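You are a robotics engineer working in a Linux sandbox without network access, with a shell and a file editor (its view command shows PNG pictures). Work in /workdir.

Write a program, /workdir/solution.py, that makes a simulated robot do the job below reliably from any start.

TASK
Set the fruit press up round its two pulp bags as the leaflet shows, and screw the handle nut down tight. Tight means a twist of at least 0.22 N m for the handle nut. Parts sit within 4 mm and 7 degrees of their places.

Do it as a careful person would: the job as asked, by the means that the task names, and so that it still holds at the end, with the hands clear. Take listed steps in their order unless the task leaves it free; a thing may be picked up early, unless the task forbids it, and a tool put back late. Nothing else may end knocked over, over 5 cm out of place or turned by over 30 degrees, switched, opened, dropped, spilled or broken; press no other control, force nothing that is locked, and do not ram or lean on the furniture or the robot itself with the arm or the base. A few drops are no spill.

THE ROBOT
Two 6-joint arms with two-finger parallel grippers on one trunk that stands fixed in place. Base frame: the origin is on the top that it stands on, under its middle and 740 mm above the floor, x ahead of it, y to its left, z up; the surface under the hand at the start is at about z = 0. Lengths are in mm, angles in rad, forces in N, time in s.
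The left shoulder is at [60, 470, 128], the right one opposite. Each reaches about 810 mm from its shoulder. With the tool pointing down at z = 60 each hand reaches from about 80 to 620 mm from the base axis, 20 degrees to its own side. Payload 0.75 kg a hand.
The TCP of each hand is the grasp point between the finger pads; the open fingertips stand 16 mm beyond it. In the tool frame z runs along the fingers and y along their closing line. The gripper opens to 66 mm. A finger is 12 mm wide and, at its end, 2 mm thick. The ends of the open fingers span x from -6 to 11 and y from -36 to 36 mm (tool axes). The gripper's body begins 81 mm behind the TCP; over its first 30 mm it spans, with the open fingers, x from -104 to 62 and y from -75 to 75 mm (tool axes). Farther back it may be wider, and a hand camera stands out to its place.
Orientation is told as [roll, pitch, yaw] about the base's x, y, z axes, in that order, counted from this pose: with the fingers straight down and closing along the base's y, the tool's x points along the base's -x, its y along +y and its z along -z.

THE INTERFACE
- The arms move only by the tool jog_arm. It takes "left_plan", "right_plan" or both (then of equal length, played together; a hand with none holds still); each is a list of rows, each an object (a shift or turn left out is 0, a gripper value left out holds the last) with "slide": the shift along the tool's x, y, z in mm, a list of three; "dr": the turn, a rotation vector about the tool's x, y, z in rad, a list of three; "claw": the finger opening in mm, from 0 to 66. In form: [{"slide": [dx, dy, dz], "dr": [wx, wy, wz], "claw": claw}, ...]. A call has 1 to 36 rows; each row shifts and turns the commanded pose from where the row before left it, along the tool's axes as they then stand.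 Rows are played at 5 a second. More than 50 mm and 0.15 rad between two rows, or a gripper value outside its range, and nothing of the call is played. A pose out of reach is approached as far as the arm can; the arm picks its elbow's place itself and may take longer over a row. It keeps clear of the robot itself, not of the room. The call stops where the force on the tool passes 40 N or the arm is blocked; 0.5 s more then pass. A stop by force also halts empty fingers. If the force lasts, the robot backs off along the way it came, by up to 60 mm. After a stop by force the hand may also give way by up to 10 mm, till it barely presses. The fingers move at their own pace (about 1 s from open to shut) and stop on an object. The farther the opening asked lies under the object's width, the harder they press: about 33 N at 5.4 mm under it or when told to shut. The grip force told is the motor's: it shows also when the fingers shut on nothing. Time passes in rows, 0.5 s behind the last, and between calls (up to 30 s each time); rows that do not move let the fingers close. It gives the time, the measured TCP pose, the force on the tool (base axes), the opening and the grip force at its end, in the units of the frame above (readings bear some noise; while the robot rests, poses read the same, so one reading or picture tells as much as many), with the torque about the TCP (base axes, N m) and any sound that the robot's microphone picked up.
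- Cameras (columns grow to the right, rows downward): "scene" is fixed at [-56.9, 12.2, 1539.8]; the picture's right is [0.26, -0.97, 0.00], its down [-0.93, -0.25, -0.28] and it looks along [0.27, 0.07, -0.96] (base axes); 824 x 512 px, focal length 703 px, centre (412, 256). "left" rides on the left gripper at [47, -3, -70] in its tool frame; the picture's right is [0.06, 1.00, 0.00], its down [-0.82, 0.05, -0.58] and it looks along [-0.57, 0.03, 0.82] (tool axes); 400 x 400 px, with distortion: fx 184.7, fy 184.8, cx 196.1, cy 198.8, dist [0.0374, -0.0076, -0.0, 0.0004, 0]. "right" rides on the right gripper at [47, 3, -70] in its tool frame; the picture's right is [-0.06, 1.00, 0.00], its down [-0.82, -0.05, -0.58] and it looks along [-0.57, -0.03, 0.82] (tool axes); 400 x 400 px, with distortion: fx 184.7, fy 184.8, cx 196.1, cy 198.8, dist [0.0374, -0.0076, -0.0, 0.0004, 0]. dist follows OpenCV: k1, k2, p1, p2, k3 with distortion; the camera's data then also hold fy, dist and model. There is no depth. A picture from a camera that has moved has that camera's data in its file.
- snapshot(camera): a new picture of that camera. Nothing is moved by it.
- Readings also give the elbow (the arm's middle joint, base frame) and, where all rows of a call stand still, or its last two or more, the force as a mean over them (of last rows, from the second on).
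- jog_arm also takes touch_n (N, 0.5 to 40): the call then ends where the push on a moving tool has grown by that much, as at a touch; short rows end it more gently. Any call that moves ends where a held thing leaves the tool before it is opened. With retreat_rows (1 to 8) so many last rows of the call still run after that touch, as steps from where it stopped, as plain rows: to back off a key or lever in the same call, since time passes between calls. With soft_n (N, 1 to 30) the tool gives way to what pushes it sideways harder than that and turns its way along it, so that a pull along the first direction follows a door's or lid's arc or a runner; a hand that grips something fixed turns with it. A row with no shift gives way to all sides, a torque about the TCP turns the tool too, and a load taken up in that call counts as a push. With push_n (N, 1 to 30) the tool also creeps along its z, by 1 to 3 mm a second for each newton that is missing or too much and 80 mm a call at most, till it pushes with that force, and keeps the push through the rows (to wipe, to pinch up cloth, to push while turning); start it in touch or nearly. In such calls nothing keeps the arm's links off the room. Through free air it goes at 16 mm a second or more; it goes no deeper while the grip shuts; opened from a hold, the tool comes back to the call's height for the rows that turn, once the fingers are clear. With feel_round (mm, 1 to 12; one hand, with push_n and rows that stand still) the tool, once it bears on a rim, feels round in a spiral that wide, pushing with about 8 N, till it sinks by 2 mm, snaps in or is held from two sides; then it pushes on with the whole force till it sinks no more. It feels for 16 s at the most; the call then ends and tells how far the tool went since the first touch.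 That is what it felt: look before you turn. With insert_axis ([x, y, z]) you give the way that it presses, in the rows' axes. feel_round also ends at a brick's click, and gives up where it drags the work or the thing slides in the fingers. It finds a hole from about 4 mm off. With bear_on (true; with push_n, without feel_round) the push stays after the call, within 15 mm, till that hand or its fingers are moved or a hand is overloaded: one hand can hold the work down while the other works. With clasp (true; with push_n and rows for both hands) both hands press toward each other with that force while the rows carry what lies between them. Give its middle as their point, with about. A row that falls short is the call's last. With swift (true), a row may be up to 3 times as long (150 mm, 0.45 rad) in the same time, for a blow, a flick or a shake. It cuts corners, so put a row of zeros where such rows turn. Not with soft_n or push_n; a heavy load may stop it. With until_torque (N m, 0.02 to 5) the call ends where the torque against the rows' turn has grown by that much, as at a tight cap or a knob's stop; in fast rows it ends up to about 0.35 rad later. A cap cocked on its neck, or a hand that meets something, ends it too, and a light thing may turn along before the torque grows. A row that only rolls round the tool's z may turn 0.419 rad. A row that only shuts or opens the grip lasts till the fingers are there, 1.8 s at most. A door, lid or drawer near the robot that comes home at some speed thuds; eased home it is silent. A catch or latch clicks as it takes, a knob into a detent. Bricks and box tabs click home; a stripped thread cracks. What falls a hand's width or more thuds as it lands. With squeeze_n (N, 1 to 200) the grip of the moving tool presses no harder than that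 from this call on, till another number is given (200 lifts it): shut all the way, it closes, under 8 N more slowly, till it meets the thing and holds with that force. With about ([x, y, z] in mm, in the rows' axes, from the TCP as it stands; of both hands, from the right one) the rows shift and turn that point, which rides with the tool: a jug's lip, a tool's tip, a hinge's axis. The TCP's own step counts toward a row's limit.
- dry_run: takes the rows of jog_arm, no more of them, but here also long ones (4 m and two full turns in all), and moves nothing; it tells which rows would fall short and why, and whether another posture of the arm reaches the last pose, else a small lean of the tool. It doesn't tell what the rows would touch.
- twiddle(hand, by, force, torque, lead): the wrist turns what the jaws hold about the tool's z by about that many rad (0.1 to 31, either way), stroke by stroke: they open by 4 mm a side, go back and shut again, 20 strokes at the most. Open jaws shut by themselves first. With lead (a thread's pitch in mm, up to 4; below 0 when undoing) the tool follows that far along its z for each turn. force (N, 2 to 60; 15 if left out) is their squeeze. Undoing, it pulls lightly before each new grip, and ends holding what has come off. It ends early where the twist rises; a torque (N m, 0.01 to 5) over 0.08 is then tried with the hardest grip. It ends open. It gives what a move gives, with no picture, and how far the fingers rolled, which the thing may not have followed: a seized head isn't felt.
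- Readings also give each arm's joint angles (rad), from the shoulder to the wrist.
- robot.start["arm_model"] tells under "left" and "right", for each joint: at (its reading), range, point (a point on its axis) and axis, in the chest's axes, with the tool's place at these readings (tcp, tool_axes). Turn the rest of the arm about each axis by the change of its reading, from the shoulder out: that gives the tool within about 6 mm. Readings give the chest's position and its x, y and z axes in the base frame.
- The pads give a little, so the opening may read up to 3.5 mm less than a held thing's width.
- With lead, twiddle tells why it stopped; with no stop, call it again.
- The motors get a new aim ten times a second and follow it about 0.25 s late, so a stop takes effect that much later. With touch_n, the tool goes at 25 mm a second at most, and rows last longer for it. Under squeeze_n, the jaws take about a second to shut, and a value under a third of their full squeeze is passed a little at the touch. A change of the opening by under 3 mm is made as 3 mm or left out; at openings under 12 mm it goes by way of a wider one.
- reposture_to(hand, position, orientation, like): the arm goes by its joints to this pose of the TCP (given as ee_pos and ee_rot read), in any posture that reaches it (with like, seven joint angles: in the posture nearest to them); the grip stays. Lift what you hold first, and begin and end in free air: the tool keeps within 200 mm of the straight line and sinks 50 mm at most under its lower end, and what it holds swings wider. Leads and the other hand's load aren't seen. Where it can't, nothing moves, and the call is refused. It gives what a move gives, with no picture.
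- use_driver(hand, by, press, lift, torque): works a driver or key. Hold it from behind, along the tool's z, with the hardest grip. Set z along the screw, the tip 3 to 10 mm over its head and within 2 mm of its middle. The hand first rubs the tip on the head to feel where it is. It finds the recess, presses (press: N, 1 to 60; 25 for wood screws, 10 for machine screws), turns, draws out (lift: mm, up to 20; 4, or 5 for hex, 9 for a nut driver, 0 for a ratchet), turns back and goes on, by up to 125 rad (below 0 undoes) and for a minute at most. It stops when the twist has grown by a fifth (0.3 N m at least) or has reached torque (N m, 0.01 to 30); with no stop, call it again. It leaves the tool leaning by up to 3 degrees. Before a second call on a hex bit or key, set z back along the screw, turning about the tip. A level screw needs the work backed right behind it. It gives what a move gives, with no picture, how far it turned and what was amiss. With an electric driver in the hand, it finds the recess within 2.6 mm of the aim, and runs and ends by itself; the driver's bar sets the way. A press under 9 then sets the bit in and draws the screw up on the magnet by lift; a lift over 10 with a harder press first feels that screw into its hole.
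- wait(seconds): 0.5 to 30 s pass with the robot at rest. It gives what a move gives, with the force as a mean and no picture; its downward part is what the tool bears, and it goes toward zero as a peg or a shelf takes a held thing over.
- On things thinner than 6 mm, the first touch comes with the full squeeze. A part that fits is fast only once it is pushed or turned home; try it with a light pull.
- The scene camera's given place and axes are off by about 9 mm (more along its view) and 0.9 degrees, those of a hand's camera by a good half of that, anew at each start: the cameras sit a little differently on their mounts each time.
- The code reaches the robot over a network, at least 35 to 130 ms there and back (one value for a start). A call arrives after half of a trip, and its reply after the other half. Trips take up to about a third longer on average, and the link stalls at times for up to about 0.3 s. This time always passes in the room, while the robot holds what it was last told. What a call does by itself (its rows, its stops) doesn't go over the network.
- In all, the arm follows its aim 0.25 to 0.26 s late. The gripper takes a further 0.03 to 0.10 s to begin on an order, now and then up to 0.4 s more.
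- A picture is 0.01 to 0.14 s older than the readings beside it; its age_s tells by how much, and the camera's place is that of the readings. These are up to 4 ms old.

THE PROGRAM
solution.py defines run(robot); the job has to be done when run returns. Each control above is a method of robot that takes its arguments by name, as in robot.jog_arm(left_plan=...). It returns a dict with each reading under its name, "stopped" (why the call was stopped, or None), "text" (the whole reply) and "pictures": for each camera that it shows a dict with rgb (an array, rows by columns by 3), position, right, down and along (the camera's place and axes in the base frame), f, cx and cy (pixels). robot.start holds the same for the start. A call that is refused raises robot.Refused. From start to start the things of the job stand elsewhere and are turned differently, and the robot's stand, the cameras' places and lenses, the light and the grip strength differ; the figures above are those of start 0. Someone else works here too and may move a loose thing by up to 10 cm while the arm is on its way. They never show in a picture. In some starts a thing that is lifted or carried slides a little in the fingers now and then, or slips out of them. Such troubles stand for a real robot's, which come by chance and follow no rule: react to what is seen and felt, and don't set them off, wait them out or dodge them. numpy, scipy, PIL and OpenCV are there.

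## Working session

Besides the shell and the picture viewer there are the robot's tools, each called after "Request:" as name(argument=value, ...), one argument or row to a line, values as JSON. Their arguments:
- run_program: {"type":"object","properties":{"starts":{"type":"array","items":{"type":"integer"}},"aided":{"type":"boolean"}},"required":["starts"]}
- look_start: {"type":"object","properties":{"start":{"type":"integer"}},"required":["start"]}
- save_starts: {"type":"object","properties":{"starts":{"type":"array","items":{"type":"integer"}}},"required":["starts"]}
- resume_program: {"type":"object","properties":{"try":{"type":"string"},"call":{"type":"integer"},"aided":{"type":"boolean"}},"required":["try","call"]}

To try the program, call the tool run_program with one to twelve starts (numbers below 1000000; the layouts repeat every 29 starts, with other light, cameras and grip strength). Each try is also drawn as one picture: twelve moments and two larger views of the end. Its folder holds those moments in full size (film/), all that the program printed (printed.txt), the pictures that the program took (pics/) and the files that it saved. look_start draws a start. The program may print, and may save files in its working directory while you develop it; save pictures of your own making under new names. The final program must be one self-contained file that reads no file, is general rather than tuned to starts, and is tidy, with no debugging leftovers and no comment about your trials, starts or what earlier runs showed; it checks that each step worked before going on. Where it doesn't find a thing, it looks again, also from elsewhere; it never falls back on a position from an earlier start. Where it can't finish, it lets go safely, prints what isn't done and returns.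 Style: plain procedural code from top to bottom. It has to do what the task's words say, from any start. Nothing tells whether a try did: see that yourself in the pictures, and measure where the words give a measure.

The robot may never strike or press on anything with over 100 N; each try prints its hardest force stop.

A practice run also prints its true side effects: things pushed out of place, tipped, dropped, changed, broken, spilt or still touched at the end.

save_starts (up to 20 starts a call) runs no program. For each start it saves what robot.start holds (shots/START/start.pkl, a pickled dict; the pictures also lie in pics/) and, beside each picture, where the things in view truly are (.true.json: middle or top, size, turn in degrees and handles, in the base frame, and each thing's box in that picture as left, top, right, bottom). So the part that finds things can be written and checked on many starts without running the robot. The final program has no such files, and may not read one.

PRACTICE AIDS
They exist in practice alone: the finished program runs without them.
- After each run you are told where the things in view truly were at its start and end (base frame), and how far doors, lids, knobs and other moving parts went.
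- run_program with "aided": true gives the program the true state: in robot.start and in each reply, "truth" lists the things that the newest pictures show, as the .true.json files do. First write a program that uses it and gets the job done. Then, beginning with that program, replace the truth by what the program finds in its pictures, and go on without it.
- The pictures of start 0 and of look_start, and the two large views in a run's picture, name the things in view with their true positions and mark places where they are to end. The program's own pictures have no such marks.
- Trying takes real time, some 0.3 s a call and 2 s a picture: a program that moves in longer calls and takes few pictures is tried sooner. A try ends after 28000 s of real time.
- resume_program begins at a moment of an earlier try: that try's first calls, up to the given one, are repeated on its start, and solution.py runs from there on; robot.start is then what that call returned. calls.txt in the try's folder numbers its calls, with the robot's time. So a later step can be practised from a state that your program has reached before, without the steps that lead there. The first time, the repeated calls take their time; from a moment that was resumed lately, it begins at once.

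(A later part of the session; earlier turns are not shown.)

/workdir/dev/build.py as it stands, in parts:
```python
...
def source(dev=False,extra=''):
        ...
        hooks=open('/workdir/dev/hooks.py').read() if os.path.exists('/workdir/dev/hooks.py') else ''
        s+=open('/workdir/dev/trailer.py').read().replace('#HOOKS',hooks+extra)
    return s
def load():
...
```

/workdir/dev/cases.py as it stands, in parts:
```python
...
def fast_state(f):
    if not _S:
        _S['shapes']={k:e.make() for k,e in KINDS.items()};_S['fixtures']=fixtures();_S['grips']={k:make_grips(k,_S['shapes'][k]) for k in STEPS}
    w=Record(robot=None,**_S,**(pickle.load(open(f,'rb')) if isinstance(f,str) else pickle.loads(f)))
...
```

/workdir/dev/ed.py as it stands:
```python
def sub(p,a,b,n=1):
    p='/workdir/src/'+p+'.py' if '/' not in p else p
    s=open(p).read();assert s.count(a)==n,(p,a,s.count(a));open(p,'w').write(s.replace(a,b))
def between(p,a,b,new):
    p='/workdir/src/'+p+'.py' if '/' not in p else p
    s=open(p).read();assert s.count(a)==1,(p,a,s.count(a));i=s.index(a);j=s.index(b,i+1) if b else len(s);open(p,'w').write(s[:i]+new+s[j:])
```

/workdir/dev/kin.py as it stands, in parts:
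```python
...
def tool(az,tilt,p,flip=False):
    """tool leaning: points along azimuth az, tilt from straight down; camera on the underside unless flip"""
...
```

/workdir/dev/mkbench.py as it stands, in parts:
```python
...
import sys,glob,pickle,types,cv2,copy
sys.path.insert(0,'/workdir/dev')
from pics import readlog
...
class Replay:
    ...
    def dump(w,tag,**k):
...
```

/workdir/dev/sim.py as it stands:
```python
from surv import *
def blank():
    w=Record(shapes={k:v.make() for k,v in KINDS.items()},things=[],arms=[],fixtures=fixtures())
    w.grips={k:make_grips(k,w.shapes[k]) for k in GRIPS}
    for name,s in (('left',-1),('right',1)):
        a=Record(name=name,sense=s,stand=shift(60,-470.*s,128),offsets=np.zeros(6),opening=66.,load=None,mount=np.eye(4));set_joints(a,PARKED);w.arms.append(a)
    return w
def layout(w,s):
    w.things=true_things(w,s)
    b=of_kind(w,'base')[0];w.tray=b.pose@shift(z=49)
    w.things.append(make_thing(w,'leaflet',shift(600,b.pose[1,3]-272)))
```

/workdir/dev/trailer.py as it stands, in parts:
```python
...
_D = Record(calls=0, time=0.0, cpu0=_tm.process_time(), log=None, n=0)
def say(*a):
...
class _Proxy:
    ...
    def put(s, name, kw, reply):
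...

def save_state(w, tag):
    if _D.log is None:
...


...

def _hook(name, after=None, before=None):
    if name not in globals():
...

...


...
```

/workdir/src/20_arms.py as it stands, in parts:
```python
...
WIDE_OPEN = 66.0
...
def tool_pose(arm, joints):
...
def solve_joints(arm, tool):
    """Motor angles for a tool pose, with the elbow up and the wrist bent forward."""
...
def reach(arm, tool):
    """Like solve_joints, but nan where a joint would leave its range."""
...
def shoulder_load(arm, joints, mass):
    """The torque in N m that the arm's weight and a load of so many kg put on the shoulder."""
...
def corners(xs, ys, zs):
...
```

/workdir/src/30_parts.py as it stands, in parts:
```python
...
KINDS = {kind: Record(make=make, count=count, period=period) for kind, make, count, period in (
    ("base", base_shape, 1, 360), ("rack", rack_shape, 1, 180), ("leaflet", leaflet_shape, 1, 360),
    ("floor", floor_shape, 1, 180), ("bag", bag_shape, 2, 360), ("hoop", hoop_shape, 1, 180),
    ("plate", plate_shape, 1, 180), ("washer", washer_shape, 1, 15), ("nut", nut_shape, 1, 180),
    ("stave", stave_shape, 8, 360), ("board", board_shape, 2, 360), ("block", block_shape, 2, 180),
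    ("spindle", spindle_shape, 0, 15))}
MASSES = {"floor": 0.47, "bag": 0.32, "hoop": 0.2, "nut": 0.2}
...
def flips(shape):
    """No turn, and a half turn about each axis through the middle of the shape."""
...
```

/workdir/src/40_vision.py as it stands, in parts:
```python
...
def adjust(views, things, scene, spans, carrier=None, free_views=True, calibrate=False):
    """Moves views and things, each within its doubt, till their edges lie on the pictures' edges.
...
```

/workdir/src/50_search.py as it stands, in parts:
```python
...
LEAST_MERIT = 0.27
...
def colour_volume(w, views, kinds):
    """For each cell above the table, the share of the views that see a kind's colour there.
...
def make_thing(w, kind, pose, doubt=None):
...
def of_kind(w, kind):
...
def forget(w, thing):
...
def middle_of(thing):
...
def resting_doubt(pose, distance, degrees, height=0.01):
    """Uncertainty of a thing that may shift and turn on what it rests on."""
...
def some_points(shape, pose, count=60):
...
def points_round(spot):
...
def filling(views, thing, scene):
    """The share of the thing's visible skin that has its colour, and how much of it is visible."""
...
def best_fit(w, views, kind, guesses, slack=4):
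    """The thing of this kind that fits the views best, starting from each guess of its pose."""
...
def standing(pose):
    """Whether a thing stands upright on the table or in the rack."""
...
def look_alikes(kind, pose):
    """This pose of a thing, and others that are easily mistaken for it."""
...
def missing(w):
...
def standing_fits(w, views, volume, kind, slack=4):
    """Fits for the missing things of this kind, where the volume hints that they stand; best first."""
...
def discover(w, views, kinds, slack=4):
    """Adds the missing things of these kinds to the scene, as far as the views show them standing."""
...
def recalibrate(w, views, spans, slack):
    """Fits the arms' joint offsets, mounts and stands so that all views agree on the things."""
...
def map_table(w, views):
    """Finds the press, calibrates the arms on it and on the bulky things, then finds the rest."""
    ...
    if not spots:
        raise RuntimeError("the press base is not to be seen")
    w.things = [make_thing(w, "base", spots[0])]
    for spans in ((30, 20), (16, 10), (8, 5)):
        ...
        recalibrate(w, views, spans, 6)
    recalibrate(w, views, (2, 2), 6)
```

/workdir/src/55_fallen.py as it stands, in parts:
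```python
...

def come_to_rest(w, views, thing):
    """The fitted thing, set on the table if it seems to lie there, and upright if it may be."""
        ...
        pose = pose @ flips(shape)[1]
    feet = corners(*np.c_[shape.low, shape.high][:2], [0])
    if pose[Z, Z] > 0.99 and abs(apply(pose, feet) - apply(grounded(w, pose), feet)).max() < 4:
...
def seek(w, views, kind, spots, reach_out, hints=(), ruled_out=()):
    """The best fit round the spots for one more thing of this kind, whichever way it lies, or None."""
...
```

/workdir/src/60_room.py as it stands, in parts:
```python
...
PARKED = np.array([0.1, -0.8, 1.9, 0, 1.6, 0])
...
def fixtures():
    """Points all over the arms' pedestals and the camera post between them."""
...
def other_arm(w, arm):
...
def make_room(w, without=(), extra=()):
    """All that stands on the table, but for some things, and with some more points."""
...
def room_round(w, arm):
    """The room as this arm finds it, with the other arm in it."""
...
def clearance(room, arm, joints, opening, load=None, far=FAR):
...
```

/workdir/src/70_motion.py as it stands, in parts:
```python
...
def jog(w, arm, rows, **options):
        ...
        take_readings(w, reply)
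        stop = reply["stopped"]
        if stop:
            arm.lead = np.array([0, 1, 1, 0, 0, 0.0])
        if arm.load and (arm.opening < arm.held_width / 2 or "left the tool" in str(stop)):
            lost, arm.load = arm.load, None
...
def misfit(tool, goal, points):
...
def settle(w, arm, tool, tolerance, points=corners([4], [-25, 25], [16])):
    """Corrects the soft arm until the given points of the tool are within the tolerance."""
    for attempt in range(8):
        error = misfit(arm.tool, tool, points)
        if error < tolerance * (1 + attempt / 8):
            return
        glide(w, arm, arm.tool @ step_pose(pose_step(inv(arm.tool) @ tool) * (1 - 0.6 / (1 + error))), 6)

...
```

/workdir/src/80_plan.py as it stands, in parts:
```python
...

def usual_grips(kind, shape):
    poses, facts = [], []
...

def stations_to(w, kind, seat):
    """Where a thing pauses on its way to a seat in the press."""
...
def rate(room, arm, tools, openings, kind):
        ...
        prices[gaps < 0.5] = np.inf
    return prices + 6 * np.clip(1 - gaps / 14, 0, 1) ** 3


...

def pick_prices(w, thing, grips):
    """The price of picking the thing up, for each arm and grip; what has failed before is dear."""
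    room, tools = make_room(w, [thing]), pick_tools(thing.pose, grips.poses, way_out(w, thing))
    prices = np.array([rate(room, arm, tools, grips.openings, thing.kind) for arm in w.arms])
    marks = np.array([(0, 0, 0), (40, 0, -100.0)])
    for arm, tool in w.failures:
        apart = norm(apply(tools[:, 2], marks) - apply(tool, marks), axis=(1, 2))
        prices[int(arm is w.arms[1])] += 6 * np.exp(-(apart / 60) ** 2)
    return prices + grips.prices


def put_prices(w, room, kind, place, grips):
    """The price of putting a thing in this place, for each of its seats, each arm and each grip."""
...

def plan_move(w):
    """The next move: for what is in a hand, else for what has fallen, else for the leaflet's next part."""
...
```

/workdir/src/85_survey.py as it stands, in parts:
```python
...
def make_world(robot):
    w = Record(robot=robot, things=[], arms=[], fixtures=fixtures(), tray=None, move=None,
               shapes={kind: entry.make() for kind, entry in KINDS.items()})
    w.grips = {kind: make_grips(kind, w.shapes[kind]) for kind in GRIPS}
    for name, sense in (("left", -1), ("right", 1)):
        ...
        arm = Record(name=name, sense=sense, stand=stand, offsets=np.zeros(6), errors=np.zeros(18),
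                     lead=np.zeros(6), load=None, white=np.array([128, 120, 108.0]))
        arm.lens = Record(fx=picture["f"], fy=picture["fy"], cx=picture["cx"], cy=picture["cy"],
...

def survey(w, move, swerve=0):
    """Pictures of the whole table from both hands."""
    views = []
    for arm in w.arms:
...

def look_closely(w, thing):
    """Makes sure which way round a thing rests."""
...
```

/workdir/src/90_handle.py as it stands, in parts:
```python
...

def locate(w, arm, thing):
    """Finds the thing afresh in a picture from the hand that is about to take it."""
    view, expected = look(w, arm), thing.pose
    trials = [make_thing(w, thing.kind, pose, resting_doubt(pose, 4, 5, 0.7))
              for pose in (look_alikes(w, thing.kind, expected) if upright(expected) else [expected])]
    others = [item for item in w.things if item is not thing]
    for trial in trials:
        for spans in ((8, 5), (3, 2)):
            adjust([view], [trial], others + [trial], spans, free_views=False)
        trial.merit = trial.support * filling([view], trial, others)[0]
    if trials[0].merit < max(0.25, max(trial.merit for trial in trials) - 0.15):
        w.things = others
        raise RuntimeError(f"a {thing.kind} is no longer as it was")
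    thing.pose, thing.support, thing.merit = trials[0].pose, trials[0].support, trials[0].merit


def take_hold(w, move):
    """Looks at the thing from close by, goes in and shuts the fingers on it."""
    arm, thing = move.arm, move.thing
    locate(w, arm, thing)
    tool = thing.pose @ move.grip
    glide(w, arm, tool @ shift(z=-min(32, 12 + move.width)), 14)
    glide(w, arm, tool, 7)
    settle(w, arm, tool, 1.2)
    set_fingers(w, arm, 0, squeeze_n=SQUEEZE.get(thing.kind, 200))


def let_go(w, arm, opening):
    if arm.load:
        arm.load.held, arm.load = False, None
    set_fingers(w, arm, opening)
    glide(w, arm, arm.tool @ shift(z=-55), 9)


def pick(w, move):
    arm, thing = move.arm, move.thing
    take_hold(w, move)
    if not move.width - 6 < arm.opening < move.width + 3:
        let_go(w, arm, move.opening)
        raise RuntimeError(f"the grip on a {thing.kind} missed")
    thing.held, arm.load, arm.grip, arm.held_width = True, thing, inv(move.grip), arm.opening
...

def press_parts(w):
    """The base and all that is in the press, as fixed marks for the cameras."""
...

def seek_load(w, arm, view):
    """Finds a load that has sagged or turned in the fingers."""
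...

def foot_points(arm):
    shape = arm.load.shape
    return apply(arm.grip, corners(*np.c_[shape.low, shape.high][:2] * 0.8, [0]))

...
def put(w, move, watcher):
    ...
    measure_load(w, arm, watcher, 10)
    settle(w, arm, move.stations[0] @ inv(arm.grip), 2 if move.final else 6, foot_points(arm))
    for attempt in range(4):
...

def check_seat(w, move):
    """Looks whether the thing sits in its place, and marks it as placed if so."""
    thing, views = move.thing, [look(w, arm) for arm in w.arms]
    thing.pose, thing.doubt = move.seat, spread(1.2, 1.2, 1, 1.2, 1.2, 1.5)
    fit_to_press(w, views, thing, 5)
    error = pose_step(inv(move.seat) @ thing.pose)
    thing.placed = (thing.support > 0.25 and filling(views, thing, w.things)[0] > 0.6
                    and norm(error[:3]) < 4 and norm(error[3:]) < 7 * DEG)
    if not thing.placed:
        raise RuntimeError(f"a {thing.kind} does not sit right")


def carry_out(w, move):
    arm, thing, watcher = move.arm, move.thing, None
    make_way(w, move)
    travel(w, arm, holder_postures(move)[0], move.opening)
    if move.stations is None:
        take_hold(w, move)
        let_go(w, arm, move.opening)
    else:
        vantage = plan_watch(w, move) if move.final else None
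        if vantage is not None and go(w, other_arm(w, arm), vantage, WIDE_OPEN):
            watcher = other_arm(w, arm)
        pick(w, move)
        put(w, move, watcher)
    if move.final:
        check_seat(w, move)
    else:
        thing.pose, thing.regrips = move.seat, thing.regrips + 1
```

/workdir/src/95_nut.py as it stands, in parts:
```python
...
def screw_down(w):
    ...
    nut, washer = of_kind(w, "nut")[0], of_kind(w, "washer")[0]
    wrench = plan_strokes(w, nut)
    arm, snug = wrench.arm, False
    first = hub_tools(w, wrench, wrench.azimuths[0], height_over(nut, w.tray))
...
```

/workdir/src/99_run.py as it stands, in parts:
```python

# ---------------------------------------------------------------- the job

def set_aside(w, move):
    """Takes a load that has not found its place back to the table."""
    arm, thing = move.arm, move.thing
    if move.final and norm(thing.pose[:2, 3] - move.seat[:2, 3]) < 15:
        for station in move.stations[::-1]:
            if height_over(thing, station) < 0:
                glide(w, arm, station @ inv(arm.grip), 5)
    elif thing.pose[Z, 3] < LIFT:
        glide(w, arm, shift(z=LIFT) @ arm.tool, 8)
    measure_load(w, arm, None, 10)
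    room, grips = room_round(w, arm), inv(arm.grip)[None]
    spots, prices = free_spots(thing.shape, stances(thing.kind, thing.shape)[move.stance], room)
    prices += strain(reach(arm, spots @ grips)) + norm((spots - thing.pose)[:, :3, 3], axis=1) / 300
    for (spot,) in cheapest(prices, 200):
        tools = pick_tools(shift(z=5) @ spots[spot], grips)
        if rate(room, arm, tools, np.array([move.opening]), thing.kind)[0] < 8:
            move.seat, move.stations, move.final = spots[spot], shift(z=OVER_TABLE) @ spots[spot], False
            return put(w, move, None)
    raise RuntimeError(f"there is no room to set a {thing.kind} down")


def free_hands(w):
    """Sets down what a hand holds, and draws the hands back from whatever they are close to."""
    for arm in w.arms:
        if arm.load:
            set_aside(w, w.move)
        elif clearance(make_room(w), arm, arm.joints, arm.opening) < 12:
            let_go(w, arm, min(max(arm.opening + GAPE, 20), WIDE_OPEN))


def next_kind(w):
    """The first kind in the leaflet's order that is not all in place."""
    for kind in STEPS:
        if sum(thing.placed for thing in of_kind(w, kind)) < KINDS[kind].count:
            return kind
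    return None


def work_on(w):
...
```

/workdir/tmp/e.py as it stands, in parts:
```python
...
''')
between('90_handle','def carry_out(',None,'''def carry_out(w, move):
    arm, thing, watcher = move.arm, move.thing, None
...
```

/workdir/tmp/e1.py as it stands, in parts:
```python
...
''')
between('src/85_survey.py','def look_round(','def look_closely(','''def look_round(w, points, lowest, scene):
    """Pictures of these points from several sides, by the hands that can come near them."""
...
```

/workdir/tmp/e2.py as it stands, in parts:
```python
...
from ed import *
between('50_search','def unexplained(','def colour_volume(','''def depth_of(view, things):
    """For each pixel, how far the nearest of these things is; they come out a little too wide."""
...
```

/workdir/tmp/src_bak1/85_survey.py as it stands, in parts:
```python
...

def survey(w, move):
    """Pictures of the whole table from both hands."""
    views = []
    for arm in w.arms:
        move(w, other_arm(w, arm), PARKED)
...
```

```bash
cd /workdir; python - <<'E'
import sys;sys.path.insert(0,'dev')
from ed import *
# failures live on the arm and are priced in rate
between('80_plan','def pick_prices','def put_prices','''def pick_prices(w, thing, grips):
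    """The price of picking the thing up, for each arm and grip."""
    room, tools = make_room(w, [thing]), pick_tools(thing.pose, grips.poses, way_out(w, thing))
    return grips.prices + [rate(room, arm, tools, grips.openings, thing.kind) for arm in w.arms]


''')
sub('80_plan','''    return prices + 6 * np.clip(1 - gaps / 14, 0, 1) ** 3
''','''    marks = np.array([(0, 0, 0), (40, 0, -100.0)])
    for failure in arm.failures:
        apart = norm(apply(tools, marks) - apply(failure, marks), axis=(2, 3)).min(1)
        prices += 5 * np.exp(-(apart / 50) ** 2)
    return prices + 6 * np.clip(1 - gaps / 14, 0, 1) ** 3
''')
sub('80_plan','''def plan_move(w):''','''def plan_move(w):''')
sub('70_motion','''        stop = reply["stopped"]
''','''        stop, w.last_spot = reply["stopped"], arm.tool[:3, 3]
''')
sub('70_motion','arm.opening < arm.held_width / 2 or','arm.opening < arm.held_width / 2 - 0.5 or')
sub('55_fallen','''    feet = corners(''','''    if thing.kind == "nut" and pose[Z, Z] > 0 and has_sunk(w, thing):
        pose = pose @ flips(shape)[1]
    feet = corners(''')
sub('55_fallen','''def come_to_rest(''','''def has_sunk(w, nut):
    """Whether the nut has slid down the spindle unturned, as it does only when it is upside down."""
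    return on_spindle(w, nut) and middle_of(nut)[Z] - w.tray[Z, 3] < STEPS["nut"].offset[Z] + 10


def come_to_rest(''')
sub('85_survey','''tray=None, move=None,
''','''tray=None, move=None,
               attempt=None, last_spot=None, surveys=0,
''')
sub('85_survey','make_grips(kind, w.shapes[kind])','usual_grips(kind, w.shapes[kind])')
sub('85_survey','load=None, white=','load=None, failures=[], white=')
between('85_survey','def survey(','    views = []','''def survey(w, move):
    """Pictures of the whole table from both hands, each time from somewhat other sides."""
    swerve, w.surveys = (0, 20, -20, 10, -10)[w.surveys % 5], w.surveys + 1
''')
between('85_survey','def look_closely',None,'''def top_layer(w):
    """The parts in the press that nothing rests on yet."""
    for kind in list(STEPS)[::-1]:
        layer = [thing for thing in of_kind(w, kind) if thing.placed]
        if layer:
            return [] if kind == "nut" else layer
    return []


def recheck(w, views, thing):
    """Fits a loose thing afresh if the views show its place, and forgets it if it is not there."""
    share, seen = filling(views, thing, w.things)
    if seen > 0.8 and standing(thing.pose):
        forget(w, thing)
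        found = best_fit(w, views, thing.kind, [thing.pose])
        if found.merit > LEAST_MERIT:
            thing.sure = thing.sure and found.merit > 0.6 * thing.merit
            thing.pose, thing.merit = found.pose, found.merit
            w.things.append(thing)
    elif seen > 0.8:
        thing.sure = False


def recheck_placed(w, views, thing):
    """Casts doubt on a part in the press if the views show that it has been knocked out of place."""
    share, seen = filling(views, thing, w.things)
    trial = make_thing(w, thing.kind, thing.pose, spread(3, 3, 1.5, 2, 2, 6))
    adjust(views, [trial], [trial if item is thing else item for item in w.things], (7, 4, 2), None, False)
    if seen > 0.8 and (share < 0.55 or (trial.support > 0.3 and not sits_in(trial, thing.pose, 1.3))):
        thing.placed = thing.sure = False


def look_closely(w, thing):
    """Looks at a doubtful thing from several sides and finds it afresh; tells whether it is there."""
    scene = [item for item in w.things if item is not thing]
    views = look_round(w, some_points(thing.shape, thing.pose), 60, scene)
    forget(w, thing)
    found = seek(w, views, thing.kind, [middle_of(thing)], thing.shape.radius + 50, [thing.pose])
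    if not found or found.merit < LEAST_MERIT:
        return False
    found.regrips = thing.regrips
    w.things.append(found)
    if found.kind == next_kind(w):
        found.placed = any(sits_in(found, seat, 0.8) for place in free_places(w, found.kind) for seat in place)
    return True


def search(w, views, spots, reach_out):
    """Seeks the missing parts in these views, and looks closely at all that is doubtful."""
    ruled_out = []
    for _ in range(3):
        for kind in set(missing(w)) & set(STEPS):
            hints = [fit.pose for fit in standing_fits(w, views, colour_volume(w, views, [kind]), kind)]
            while kind in missing(w):
                found = seek(w, views, kind, spots, reach_out, hints, ruled_out)
                if not found:
                    break
                found.sure = False
                w.things.append(found)
        mistaken = [middle_of(thing) for thing in loose_things(w)
                    if not thing.sure and not look_closely(w, thing)]
        if not mistaken:
            return
        ruled_out += mistaken


def find_again(w, spot):
    """Looks round the spot of a mishap, and then over the whole table if a thing is still missing."""
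    if spot is not None:
        views = look_round(w, points_round(spot), 165, w.things)
        for thing in loose_things(w):
            if norm((middle_of(thing) - spot)[:2]) < 260:
                recheck(w, views, thing)
        search(w, views, [spot], 220)
        for thing in top_layer(w):
            if norm(w.tray[:2, 3] - spot[:2]) < 200:
                recheck_placed(w, views, thing)
                search(w, views, [spot], 220) if not thing.placed else None
    if missing(w):
        views = survey(w, go)
        for thing in loose_things(w):
            recheck(w, views, thing)
        discover(w, views, [kind for kind in missing(w) if kind not in STEPS])
        search(w, views, corners((110, 350, 590), range(-500, 501, 250), [0]), 170)
''')
sub('85_survey','''        for thing in top_layer(w):
            if norm(w.tray[:2, 3] - spot[:2]) < 200:
                recheck_placed(w, views, thing)
                search(w, views, [spot], 220) if not thing.placed else None
''','''        if norm(w.tray[:2, 3] - spot[:2]) < 200:
            for thing in top_layer(w):
                recheck_placed(w, views, thing)
            if not all(thing.sure for thing in w.things):
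                search(w, views, [spot], 220)
''')
sub('85_survey','''        for kind in set(missing(w)) & set(STEPS):
''','''        for kind in (kind for kind in missing(w) if kind in STEPS):
''')
sub('85_survey','''    share, seen = filling(views, thing, w.things)
    if seen > 0.8 and standing''','''    seen = filling(views, thing, w.things)[1]
    if seen > 0.8 and standing''')
sub('80_plan','''def stations_to(''','''def sits_in(thing, seat, leeway=1.0):
    """Whether the thing is within the allowed 4 mm and 7 degrees of a seat, times the leeway."""
    offset = inv(seat) @ thing.pose
    if thing.kind in ("washer", "nut"):
        offset = offset @ turn(Z, -heading(offset))
    error = pose_step(offset)
    return norm(error[:3]) < 4 * leeway and norm(error[3:]) < 7 * DEG * leeway


def stations_to(''')

between('90_handle','def locate','def press_parts','''def locate(w, arm, thing):
    """Finds the thing afresh in a picture from the hand that is about to take it."""
    view, others = look(w, arm), [item for item in w.things if item is not thing]
    middle = shift(*middle_of(thing))
    nudges = [shift(x, y) @ turn(Z, yaw * DEG) for x, y, yaw in corners((-7, 0, 7), (-7, 0, 7), (-10, 10))]
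    trials = []
    for poses in (look_alikes(thing.kind, thing.pose), middle @ nudges @ inv(middle) @ thing.pose):
        for pose in poses:
            trial = make_thing(w, thing.kind, pose, resting_doubt(pose, 4, 5, 2 if thing.held else 0.7))
            for spans in ((8, 5), (3, 2)):
                adjust([view], [trial], others + [trial], spans, free_views=False)
            trial.merit = trial.support * filling([view], trial, others)[0] - 0.1 * bool(trials)
            trials.append(trial)
        if max(trial.merit for trial in trials) > 0.55:
            break
    best = max(trials, key=lambda trial: trial.merit)
    points = some_points(thing.shape, np.eye(4))
    if best.merit < 0.15 or misfit(best.pose, thing.pose, points) > 12:
        thing.sure = False
        raise RuntimeError(f"a {thing.kind} is no longer as it was")
    thing.pose, thing.merit = best.pose, best.merit


def let_go(w, arm, opening):
    if arm.load:
        arm.load.held, arm.load = False, None
    set_fingers(w, arm, opening)
    glide(w, arm, arm.tool @ shift(z=-55), 9)


def take_hold(w, move):
    """Looks at the thing from close by, goes in and shuts the fingers on it."""
    arm, thing = move.arm, move.thing
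    locate(w, arm, thing)
    tool, thing.sure = thing.pose @ move.grip, False
    glide(w, arm, tool @ shift(z=-min(32, 12 + move.width)), 14)
    glide(w, arm, tool, 7)
    arrived = settle(w, arm, tool, 1.2) < 6
    if arrived:
        set_fingers(w, arm, 0, squeeze_n=SQUEEZE.get(thing.kind, 200))
    if not arrived or not move.width - 7 < arm.opening < move.width + 3:
        let_go(w, arm, move.opening)
        raise RuntimeError(f"the grip on a {thing.kind} missed")


def note_load(move, stance):
    """Notes that the thing now rides with the hand, and how it may be laid down."""
    arm, thing = move.arm, move.thing
    arm.load, arm.grip, arm.held_width, arm.stance = thing, inv(move.hold), arm.opening, stance
    thing.held = thing.sure = True


def pick(w, move):
    arm = move.arm
    take_hold(w, move)
    note_load(move, shift(*-arm.tool[:3, 3]) @ arm.tool @ inv(move.hold))
    lifted = move.lift @ arm.tool
    glide(w, arm, lifted, 8)
    settle(w, arm, lifted, 4)


''')
between('90_handle','def seek_load','def foot_points','''def seek_load(w, arm, views):
    """Finds a load that has sagged or turned in the fingers."""
    thing, pads = arm.load, arm.tool @ shift(*PAD_CENTRE)
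    trials = []
    for x, z, degrees in [*corners([0], [0], (0, -8, 8, -17, 17, -27, 27)),
                          *corners((-6, 6), (-6, 6), (0, -12, 12)), (0, 15, 0)]:
        pose = pads @ shift(x, 0, z) @ turn(Y, degrees * DEG) @ inv(pads) @ arm.tool @ arm.grip
        trial = make_thing(w, thing.kind, pose, thing.doubt)
        scene = [trial if item is thing else item for item in w.things]
        adjust(views, [trial], scene, (9, 5, 2.5), free_views=False)
        trial.merit = trial.support * filling(views, trial, scene)[0] - norm((x, z, degrees)) / 300
        trials.append(trial)
    thing.pose = max(trials, key=lambda trial: trial.merit).pose


def measure_load(w, arm, watcher, span, doubtful=False):
    """Measures how the load sits in the fingers, against the press."""
    thing = arm.load
    thing.doubt = twists(inv(arm.grip) @ shift(*PAD_CENTRE)) @ IN_HAND_DOUBT
    if not doubtful:
        views = [look(w, camera) for camera in (arm, watcher) if camera]
        fit_to_press(w, views, thing, span, views[0])
    if doubtful or thing.support < 0.3:
        views = [look(w, camera) for camera in (arm, watcher) if camera]
        seek_load(w, arm, views)
        fit_to_press(w, views, thing, 5, views[0])
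    arm.grip = inv(arm.tool) @ thing.pose


''')
sub('90_handle','''corners(*np.c_[shape.low, shape.high][:2] * 0.8, [0]))''','''corners(*np.c_[shape.low, shape.high][:2] * 0.8, [0]))''')
sub('90_handle','2 if move.final else 6','2 if move.goal == "press" else 6')
between('90_handle','def check_seat',None,'''def check_seat(w, move):
    """Looks whether the thing sits in its place, and marks it as placed if so."""
    thing, views, fits = move.thing, [look(w, arm) for arm in w.arms], []
    for drop in (12, 0) if thing.kind == "nut" else (0,):
        thing.pose, thing.doubt = shift(z=-drop) @ move.seat, spread(1.2, 1.2, 1, 1.2, 1.2, 1.5)
        fit_to_press(w, views, thing, 5)
        fits.append((thing.support, thing.pose))
    support, thing.pose = max(fits, key=lambda fit: fit[0])
    thing.placed = thing.sure = (support > 0.25 and filling(views, thing, w.things)[0] > 0.6
                                 and sits_in(thing, move.seat))
    if not thing.placed:
        raise RuntimeError(f"a {thing.kind} does not sit right")


def hand_over(w, move):
    """Brings the load to where the hands meet, and lets the other hand take it."""
    giver, onward = move.arm, move.onward
    travel(w, giver, solve_joints(giver, move.seat @ inv(giver.grip)))
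    facing = reach(onward.arm, move.thing.pose @ onward.grip @ shift(z=-STANDOFF))
    if np.isnan(facing).any() or not go(w, onward.arm, facing, onward.opening):
        raise RuntimeError("the hands cannot meet")
    measure_load(w, giver, onward.arm, 10, True)
    take_hold(w, onward)
    let_go(w, giver, move.opening)
    note_load(onward, np.eye(4))


def post_watcher(w, move):
    """Takes the free hand to where it sees the thing arrive; returns that arm, or None."""
    vantage, watcher = plan_watch(w, move), other_arm(w, move.arm)
    return watcher if vantage is not None and go(w, watcher, vantage, WIDE_OPEN) else None


def carry_out(w, move):
    """Makes the move. After an unusual grip it only lifts and measures the thing, to be planned anew."""
    arm, thing, w.move = move.arm, move.thing, move
    w.attempt = arm, thing.pose @ move.grip
    make_way(w, move)
    if not arm.load:
        travel(w, arm, holder_postures(move)[0], move.opening)
    if not arm.load and not move.usual:
        pick(w, move)
        return measure_load(w, arm, None, 10, True)
    watcher = None if move.goal == "hand" else post_watcher(w, move)
    if not arm.load:
        pick(w, move)
    w.attempt = arm, move.seat @ move.hold
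    if move.goal == "hand":
        return hand_over(w, move)
    put(w, move, watcher)
    if move.goal == "press":
        return check_seat(w, move)
    thing.pose, thing.regrips, thing.sure = move.seat, thing.regrips + 1, standing(move.seat)
''')
sub('70_motion','''until the given points of the tool are within the tolerance."""
    for attempt in range(8):
        error = misfit(arm.tool, tool, points)
        if error < tolerance * (1 + attempt / 8):
            return
''','''until these points of the tool are within the tolerance; returns their error."""
    for attempt in range(9):
        error = misfit(arm.tool, tool, points)
        if error < tolerance * (1 + attempt / 8) or attempt == 8:
            return error
''')
open('src/99_run.py','w').write('''

# ---------------------------------------------------------------- the job

def holders(w):
    return [arm for arm in w.arms if arm.load]


def back_out(w, arm):
    """Lifts a load that has not found its place clear of it."""
    move, thing = w.move, arm.load
    if move.stations is not None and norm(thing.pose[:2, 3] - move.seat[:2, 3]) < 15:
        for station in move.stations[::-1]:
            if height_over(thing, station) < 0:
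                glide(w, arm, station @ inv(arm.grip), 5)
    elif apply(thing.pose, thing.shape.skin)[:, Z].min() < LIFT / 2:
        glide(w, arm, shift(z=LIFT) @ arm.tool, 8)


def free_hands(w):
    """Draws the hands back from whatever they are close to, and sets down what they hold."""
    for arm in w.arms:
        if arm.load:
            back_out(w, arm)
            measure_load(w, arm, None, 10, True)
        elif clearance(room_round(w, arm), arm, arm.joints, arm.opening) < 12:
            let_go(w, arm, min(max(arm.opening + GAPE, 20), WIDE_OPEN))
    for _ in range(3):
        for arm in holders(w):
            move = plan_held(w, arm, False)
            if not move:
                raise RuntimeError(f"there is no way to set a {arm.load.kind} down")
            carry_out(w, move)


def work_on(w, spot):
    """Carries on with the job after a mishap at this spot, to its end or to the next mishap."""
    free_hands(w)
    find_again(w, spot)
    for _ in range(80):
        if not next_kind(w):
            return screw_down(w)
        w.attempt, w.last_spot, move = None, None, plan_move(w)
        if not move:
            for thing in of_kind(w, next_kind(w)):
                thing.sure = thing.placed or thing.held
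            raise RuntimeError(f"a {next_kind(w)} is not to be found or not to be reached")
        carry_out(w, move)
    raise RuntimeError("the work does not get on")


def assemble(w):
    """Does the job, trying again after mishaps as long as that gets it further; tells if it is done."""
    placed, fruitless, spot = 0, 0, None
    while fruitless < 10:
        try:
            work_on(w, spot)
            return True
        except (RuntimeError, w.robot.Refused) as mishap:
            print(f"Mishap: {mishap}.")
        spot, now = w.last_spot, sum(thing.placed for thing in w.things)
        placed, fruitless = max(placed, now), 1 if now > placed else fruitless + 1
        for arm in w.arms:
            arm.failures = arm.failures[-6:] if fruitless > 1 else []
        if w.attempt:
            w.attempt[0].failures.append(w.attempt[1])
        w.attempt = None
    return False


def withdraw(w):
    """Leaves the hands empty and clear of the press."""
    try:
        free_hands(w)
        for arm in w.arms:
            go(w, arm, PARKED)
    except (RuntimeError, w.robot.Refused) as mishap:
        print(f"The hands could not withdraw: {mishap}.")


def run(robot):
    w = make_world(robot)
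    rise_from_start(w)
    while not w.things and w.surveys < 3:
        map_table(w, survey(w, swing))
    if w.things and assemble(w):
        print("The press is set up and its nut is tight.")
    else:
        left = [kind for kind in STEPS
                if sum(thing.placed for thing in of_kind(w, kind)) < KINDS[kind].count]
        print(f"Not done: {''.join(f'placing the {kind}, ' for kind in left)}tightening the nut.")
    withdraw(w)
''')
sub('50_search','''        raise RuntimeError("the press base is not to be seen")
''','''        return
''')
sub('50_search','''    recalibrate(w, views, (2, 2), 6)
''','''    recalibrate(w, views, (2, 2), 6)
    w.tray = of_kind(w, "base")[0].pose @ shift(z=49)
''')
sub('95_nut','''    wrench = plan_strokes(w, nut)
''','''    wrench, w.attempt = plan_strokes(w, nut), None
''')
E
cat > dev/hooks.py <<'E'
_T = Record(f=None)


def tr(*a):
    if _T.f is None:
        _T.f = open("trace.txt", "w") if _D.log else _sys.stdout
    print(f"[{_D.calls} {_D.time:.0f}]", *a, file=_T.f, flush=True)


def _d(a, b):
    s = pose_step(inv(a) @ b)
    return "(%.1f %.1f %.1f | %.1f %.1f %.1f)" % (*s[:3], *(s[3:] / DEG))


def _p(t):
    return "%s %.2f at %s up %s" % (t.kind, t.merit, middle_of(t).round(), t.pose[2, :3].round(2)) if t else None


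def _plan0(w):
    _D.n += 1
    save_state(w, "%02d_%s_c%d" % (_D.n, next_kind(w), _D.calls))


def _plan1(w, m):
    tr("==== MOVE", _D.n, m.thing.kind, m.arm.name, m.goal, "usual" if m.usual else "held" if m.arm.load else "AWKWARD slant %.0f" % min(norm(pose_step(inv(m.grip) @ f @ m.hold)[3:]) / DEG for f in flips(m.thing.shape)),
       "tilt %.0f/%.0f w %.0f" % (np.arccos(-(m.thing.pose @ m.grip)[2, 2]) / DEG, np.arccos(-(m.seat @ m.hold)[2, 2]) / DEG, m.width), "from", middle_of(m.thing).round(), "to", m.seat[:3, 3].round(),
       "lift", m.lift[:3, 3].round(), "cpu %.0f" % (_tm.process_time() - _D.cpu0))


_hook("plan_move", None, _plan0)
_hook("carry_out", None, _plan1)
_hook("locate", lambda r, w, a, t: tr("locate", _d(_T.p, t.pose), "merit %.2f" % t.merit),
      lambda w, a, t: setattr(_T, "p", t.pose))
_hook("fit_to_press", lambda r, w, v, t, s, c=None: tr("fit" if c else "CHECK", _d(_T.p, t.pose), "sup %.2f n %d" % (t.support, t.points_seen),
      "views", *["%.2f/%d" % (x.support, x.points_seen) + _d(tool_pose(x.arm, x.joints) @ x.arm.mount, x.pose) for x in v]),
      lambda w, v, t, s, c=None: setattr(_T, "p", t.pose))
_hook("check_seat", lambda r, w, m: tr("seated", _d(m.seat, m.thing.pose)))
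_hook("settle", lambda r, w, a, tool, *p: tr("settle %d calls" % (_D.calls - _T.c), "%.1f" % r),
      lambda *a: setattr(_T, "c", _D.calls))
_hook("glide", lambda r, w, a, tool, *p: tr("   glide %.0f" % norm((_T.g - tool)[:3, 3]), "err", ((a.tool @ inv(tool) @ _T.f0(a, tool)) - _T.f0(a, tool))[:3, 3].round(1), "F", a.force, "Tz %.2f" % a.torque[2]),
      lambda w, a, *p: setattr(_T, "g", a.tool))
_T.f0 = lambda a, tool: tool @ a.grip if a.load else tool
_hook("set_fingers", lambda r, w, a, o, **k: tr("fingers", a.name, o, "->", a.opening))
_hook("go", lambda r, w, a, g, *o: tr("travel", r, a.name, "err %.1f" % norm((a.tool - tool_pose(a, g))[:3, 3])))
_hook("find_route", lambda r, *a: tr("   route", None if r is None else "%d pts mingap %.0f" % (len(r[1]), r[1].min())))
_hook("lower", lambda r, w, a, seat: tr("lower", r, _d(seat, a.load.pose)))
_hook("jiggle", lambda r, w, a: tr("jiggle z", a.load.pose[2, 3].round(1)))

_hook("work_on", None, lambda w, s: (tr("RECOVER", s, _sys.last_mishap), save_state(w, "rec_c%d" % _D.calls)))
_sys.last_mishap = None
_print = print


def print(*a, **k):
    if str(a[0]).startswith("Mishap"):
        _sys.last_mishap = a[0][:70]
        a = ("[%d]" % _D.calls, a[0][8:80])
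    _print(*a, **k)


_hook("screw_down", None, lambda w: (tr("==== SCREW"), save_state(w, "screw_c%d" % _D.calls)))
_hook("grip_hub", lambda r, w, wr, nut: tr("hub h %.1f" % height_over(nut, w.tray), "sup %.2f" % nut.support))
_hook("turn_hub", lambda r, w, wr, *a, **k: tr("stroke", r, "az %.0f" % ((hub_azimuth(w, wr) - wr.azimuths[0]) / DEG), "T", wr.arm.torque, "F", wr.arm.force))
_hook("tighten", lambda r, w, wr: say("tighten %.2f" % r))
_hook("jog", lambda r, *a, **k: r and tr("STOP", r))
_hook("seek_load", lambda r, w, a, v: tr("seek_load", _d(shift(*PAD_CENTRE), inv(a.tool) @ a.load.pose @ inv(a.grip) @ shift(*PAD_CENTRE))))
_hook("filling", lambda r, v, t, s: _sys._getframe(2).f_code.co_name in ("check_seat", "recheck_placed") and tr("fill %.2f %.1f" % r))
_hook("seek", lambda r, w, v, k, s, *a: tr("SEEK", k, len(v), "views", len(s), "spots:", _p(r), "cpu %.0f" % (_tm.process_time() - _D.cpu0)))
_hook("recheck", lambda r, w, v, t: (not t.sure or not any(t is x for x in w.things)) and tr("RECHECK", _p(t), "doubted" if any(t is x for x in w.things) else "gone"))
_hook("recheck_placed", lambda r, w, v, t: t.placed or tr("UNPLACED", _p(t)))
_hook("look_closely", lambda r, w, t: tr("CLOSELY", r, r and w.things[-1].placed), lambda w, t: save_state(w, "close_c%d" % _D.calls))
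_hook("survey", None, lambda w, m: tr("SURVEY missing", missing(w)))
E
python - <<'E'
import sys;sys.path.insert(0,'/workdir/dev')
from ed import *
t='/workdir/dev/trailer.py'
between(t,'def save_state','def _hook','''class _Pickler(_pk.Pickler):
    def persistent_id(s, o):
        return next((k for k, v in s.shapes.items() if v is o), None) if isinstance(o, Record) else None


def save_state(w, tag):
    if _D.log is not None:
        with open(f"state_{tag}.pkl", "wb") as f:
            p = _Pickler(f)
            p.shapes = w.shapes
            p.dump({k: v for k, v in vars(w).items() if k not in ("robot", "shapes", "grips", "fixtures")})


def load_state(path, robot=None):
    if not hasattr(_D, "shapes"):
        _D.shapes = {k: e.make() for k, e in KINDS.items()}
        _D.grips, _D.fixtures = {k: usual_grips(k, _D.shapes[k]) for k in GRIPS}, fixtures()
    u = _pk.Unpickler(open(path, "rb") if isinstance(path, str) else __import__("io").BytesIO(path))
    u.persistent_load = _D.shapes.get
    w = Record(**{"attempt": None, "last_spot": None, "surveys": 1, **u.load()}, robot=robot, fixtures=_D.fixtures, shapes=_D.shapes, grips=_D.grips)
    for t in w.things + ([w.move.thing] if w.move else []):
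        t.shape, t.sure = w.shapes[t.kind], getattr(t, "sure", True)
    for a in w.arms:
        a.failures = getattr(a, "failures", [])
    return w


''')
between('/workdir/dev/cases.py','_S={}','DROPS=','fast_state=load_state\n')
sub('/workdir/dev/sim.py','make_grips','usual_grips');sub('/workdir/dev/sim.py','load=None,','load=None,failures=[],')
E
cat > tmp/v3.py <<'E'
import sys;sys.path.insert(0,'dev')
from sim import *
prog.tr=lambda *a:None
w=blank()
def desc(w,m):
    k=m.thing.kind;a=m.arm
    return '%s%s%s%s%d/%d/%d'%(k[:3],{'press':'','table':'*','hand':'>'}[m.goal],'' if m.usual else '?%d'%min(norm(pose_step(inv(m.grip) @ f @ m.hold)[3:]) / DEG for f in flips(m.thing.shape)),a.name[0].upper(),np.degrees(np.arccos(-(m.thing.pose@m.grip)[2,2]))+.5,np.degrees(np.arccos(-(m.seat@m.hold)[2,2]))+.5,m.width)
if __name__=='__main__':
  for s in map(int,sys.argv[1:]):
    layout(w,s);t=time.time();out=[]
    fs=[f for f in glob.glob('runs/*/state_01_floor*') if int(f.split('/')[1].split('start')[1])%29==s]
    if fs: w.things=[make_thing(w,x.kind,x.pose) for x in load_state(sorted(fs)[-1]).things]
    elif glob.glob(f'tmp/det{s}.pkl'): w.things=[make_thing(w,x.kind,x.pose) for x in pickle.load(open(f'tmp/det{s}.pkl','rb'))[0].things]
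    w.tray=w.things[0].pose@shift(z=49)
    while next_kind(w):
        kind=next_kind(w);m=plan_move(w)
        if not m:
            out.append('FAIL '+kind);x=[x for x in of_kind(w,kind) if not x.placed]
            if not x: x=[make_thing(w,kind,None)];w.things+=x
            x[0].pose=free_places(w,kind)[0][0];x[0].placed=True;continue
        k=m.thing.kind
        sl=shoulder_load(m.arm,holder_postures(m),MASSES.get(k,0)).max()
        if k!=kind or m.goal!='press' or sl>11.5 or not m.usual: out.append('FETCH'*(k!=kind)+desc(w,m)+(',%.1f'%sl if sl>11.5 else ''))
        m.thing.pose=m.seat;m.thing.placed=m.goal=='press';m.thing.regrips+=m.goal!='press'
        if m.thing.regrips>3: out.append('LOOP');m.thing.placed=True
    print(s,len(w.things),round(time.time()-t),' '.join(out),flush=True)
E
(python tmp/v3.py $(seq 0 2 28) > tmp/o2.txt 2>&1 &) ; python tmp/v3.py $(seq 1 2 27); sleep 20; cat tmp/o2.txt
```

```text
1 22 13 FETCHblo*?24L42/36/24 bag*R10/10/41 sta*L30/30/42 sta*L60/60/9 sta*L70/70/9
Traceback (most recent call last):
  File "/workdir/tmp/v3.py", line 12, in <module>
    if fs: w.things=[make_thing(w,x.kind,x.pose) for x in load_state(sorted(fs)[-1]).things]
                                                          ~~~~~~~~~~^^^^^^^^^^^^^^^^
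  File "/workdir/tmp/prog_0.py", line 2604, in load_state
    for t in w.things + ([w.move.thing] if w.move else []):
                                           ^^^^^^
AttributeError: 'types.SimpleNamespace' object has no attribute 'move'Traceback (most recent call last):
  File "/workdir/tmp/v3.py", line 12, in <module>
    if fs: w.things=[make_thing(w,x.kind,x.pose) for x in load_state(sorted(fs)[-1]).things]
                                                          ~~~~~~~~~~^^^^^^^^^^^^^^^^
  File "/workdir/tmp/prog_0.py", line 2604, in load_state
    for t in w.things + ([w.move.thing] if w.move else []):
                                           ^^^^^^
AttributeError: 'types.SimpleNamespace' object has no attribute 'move'
```

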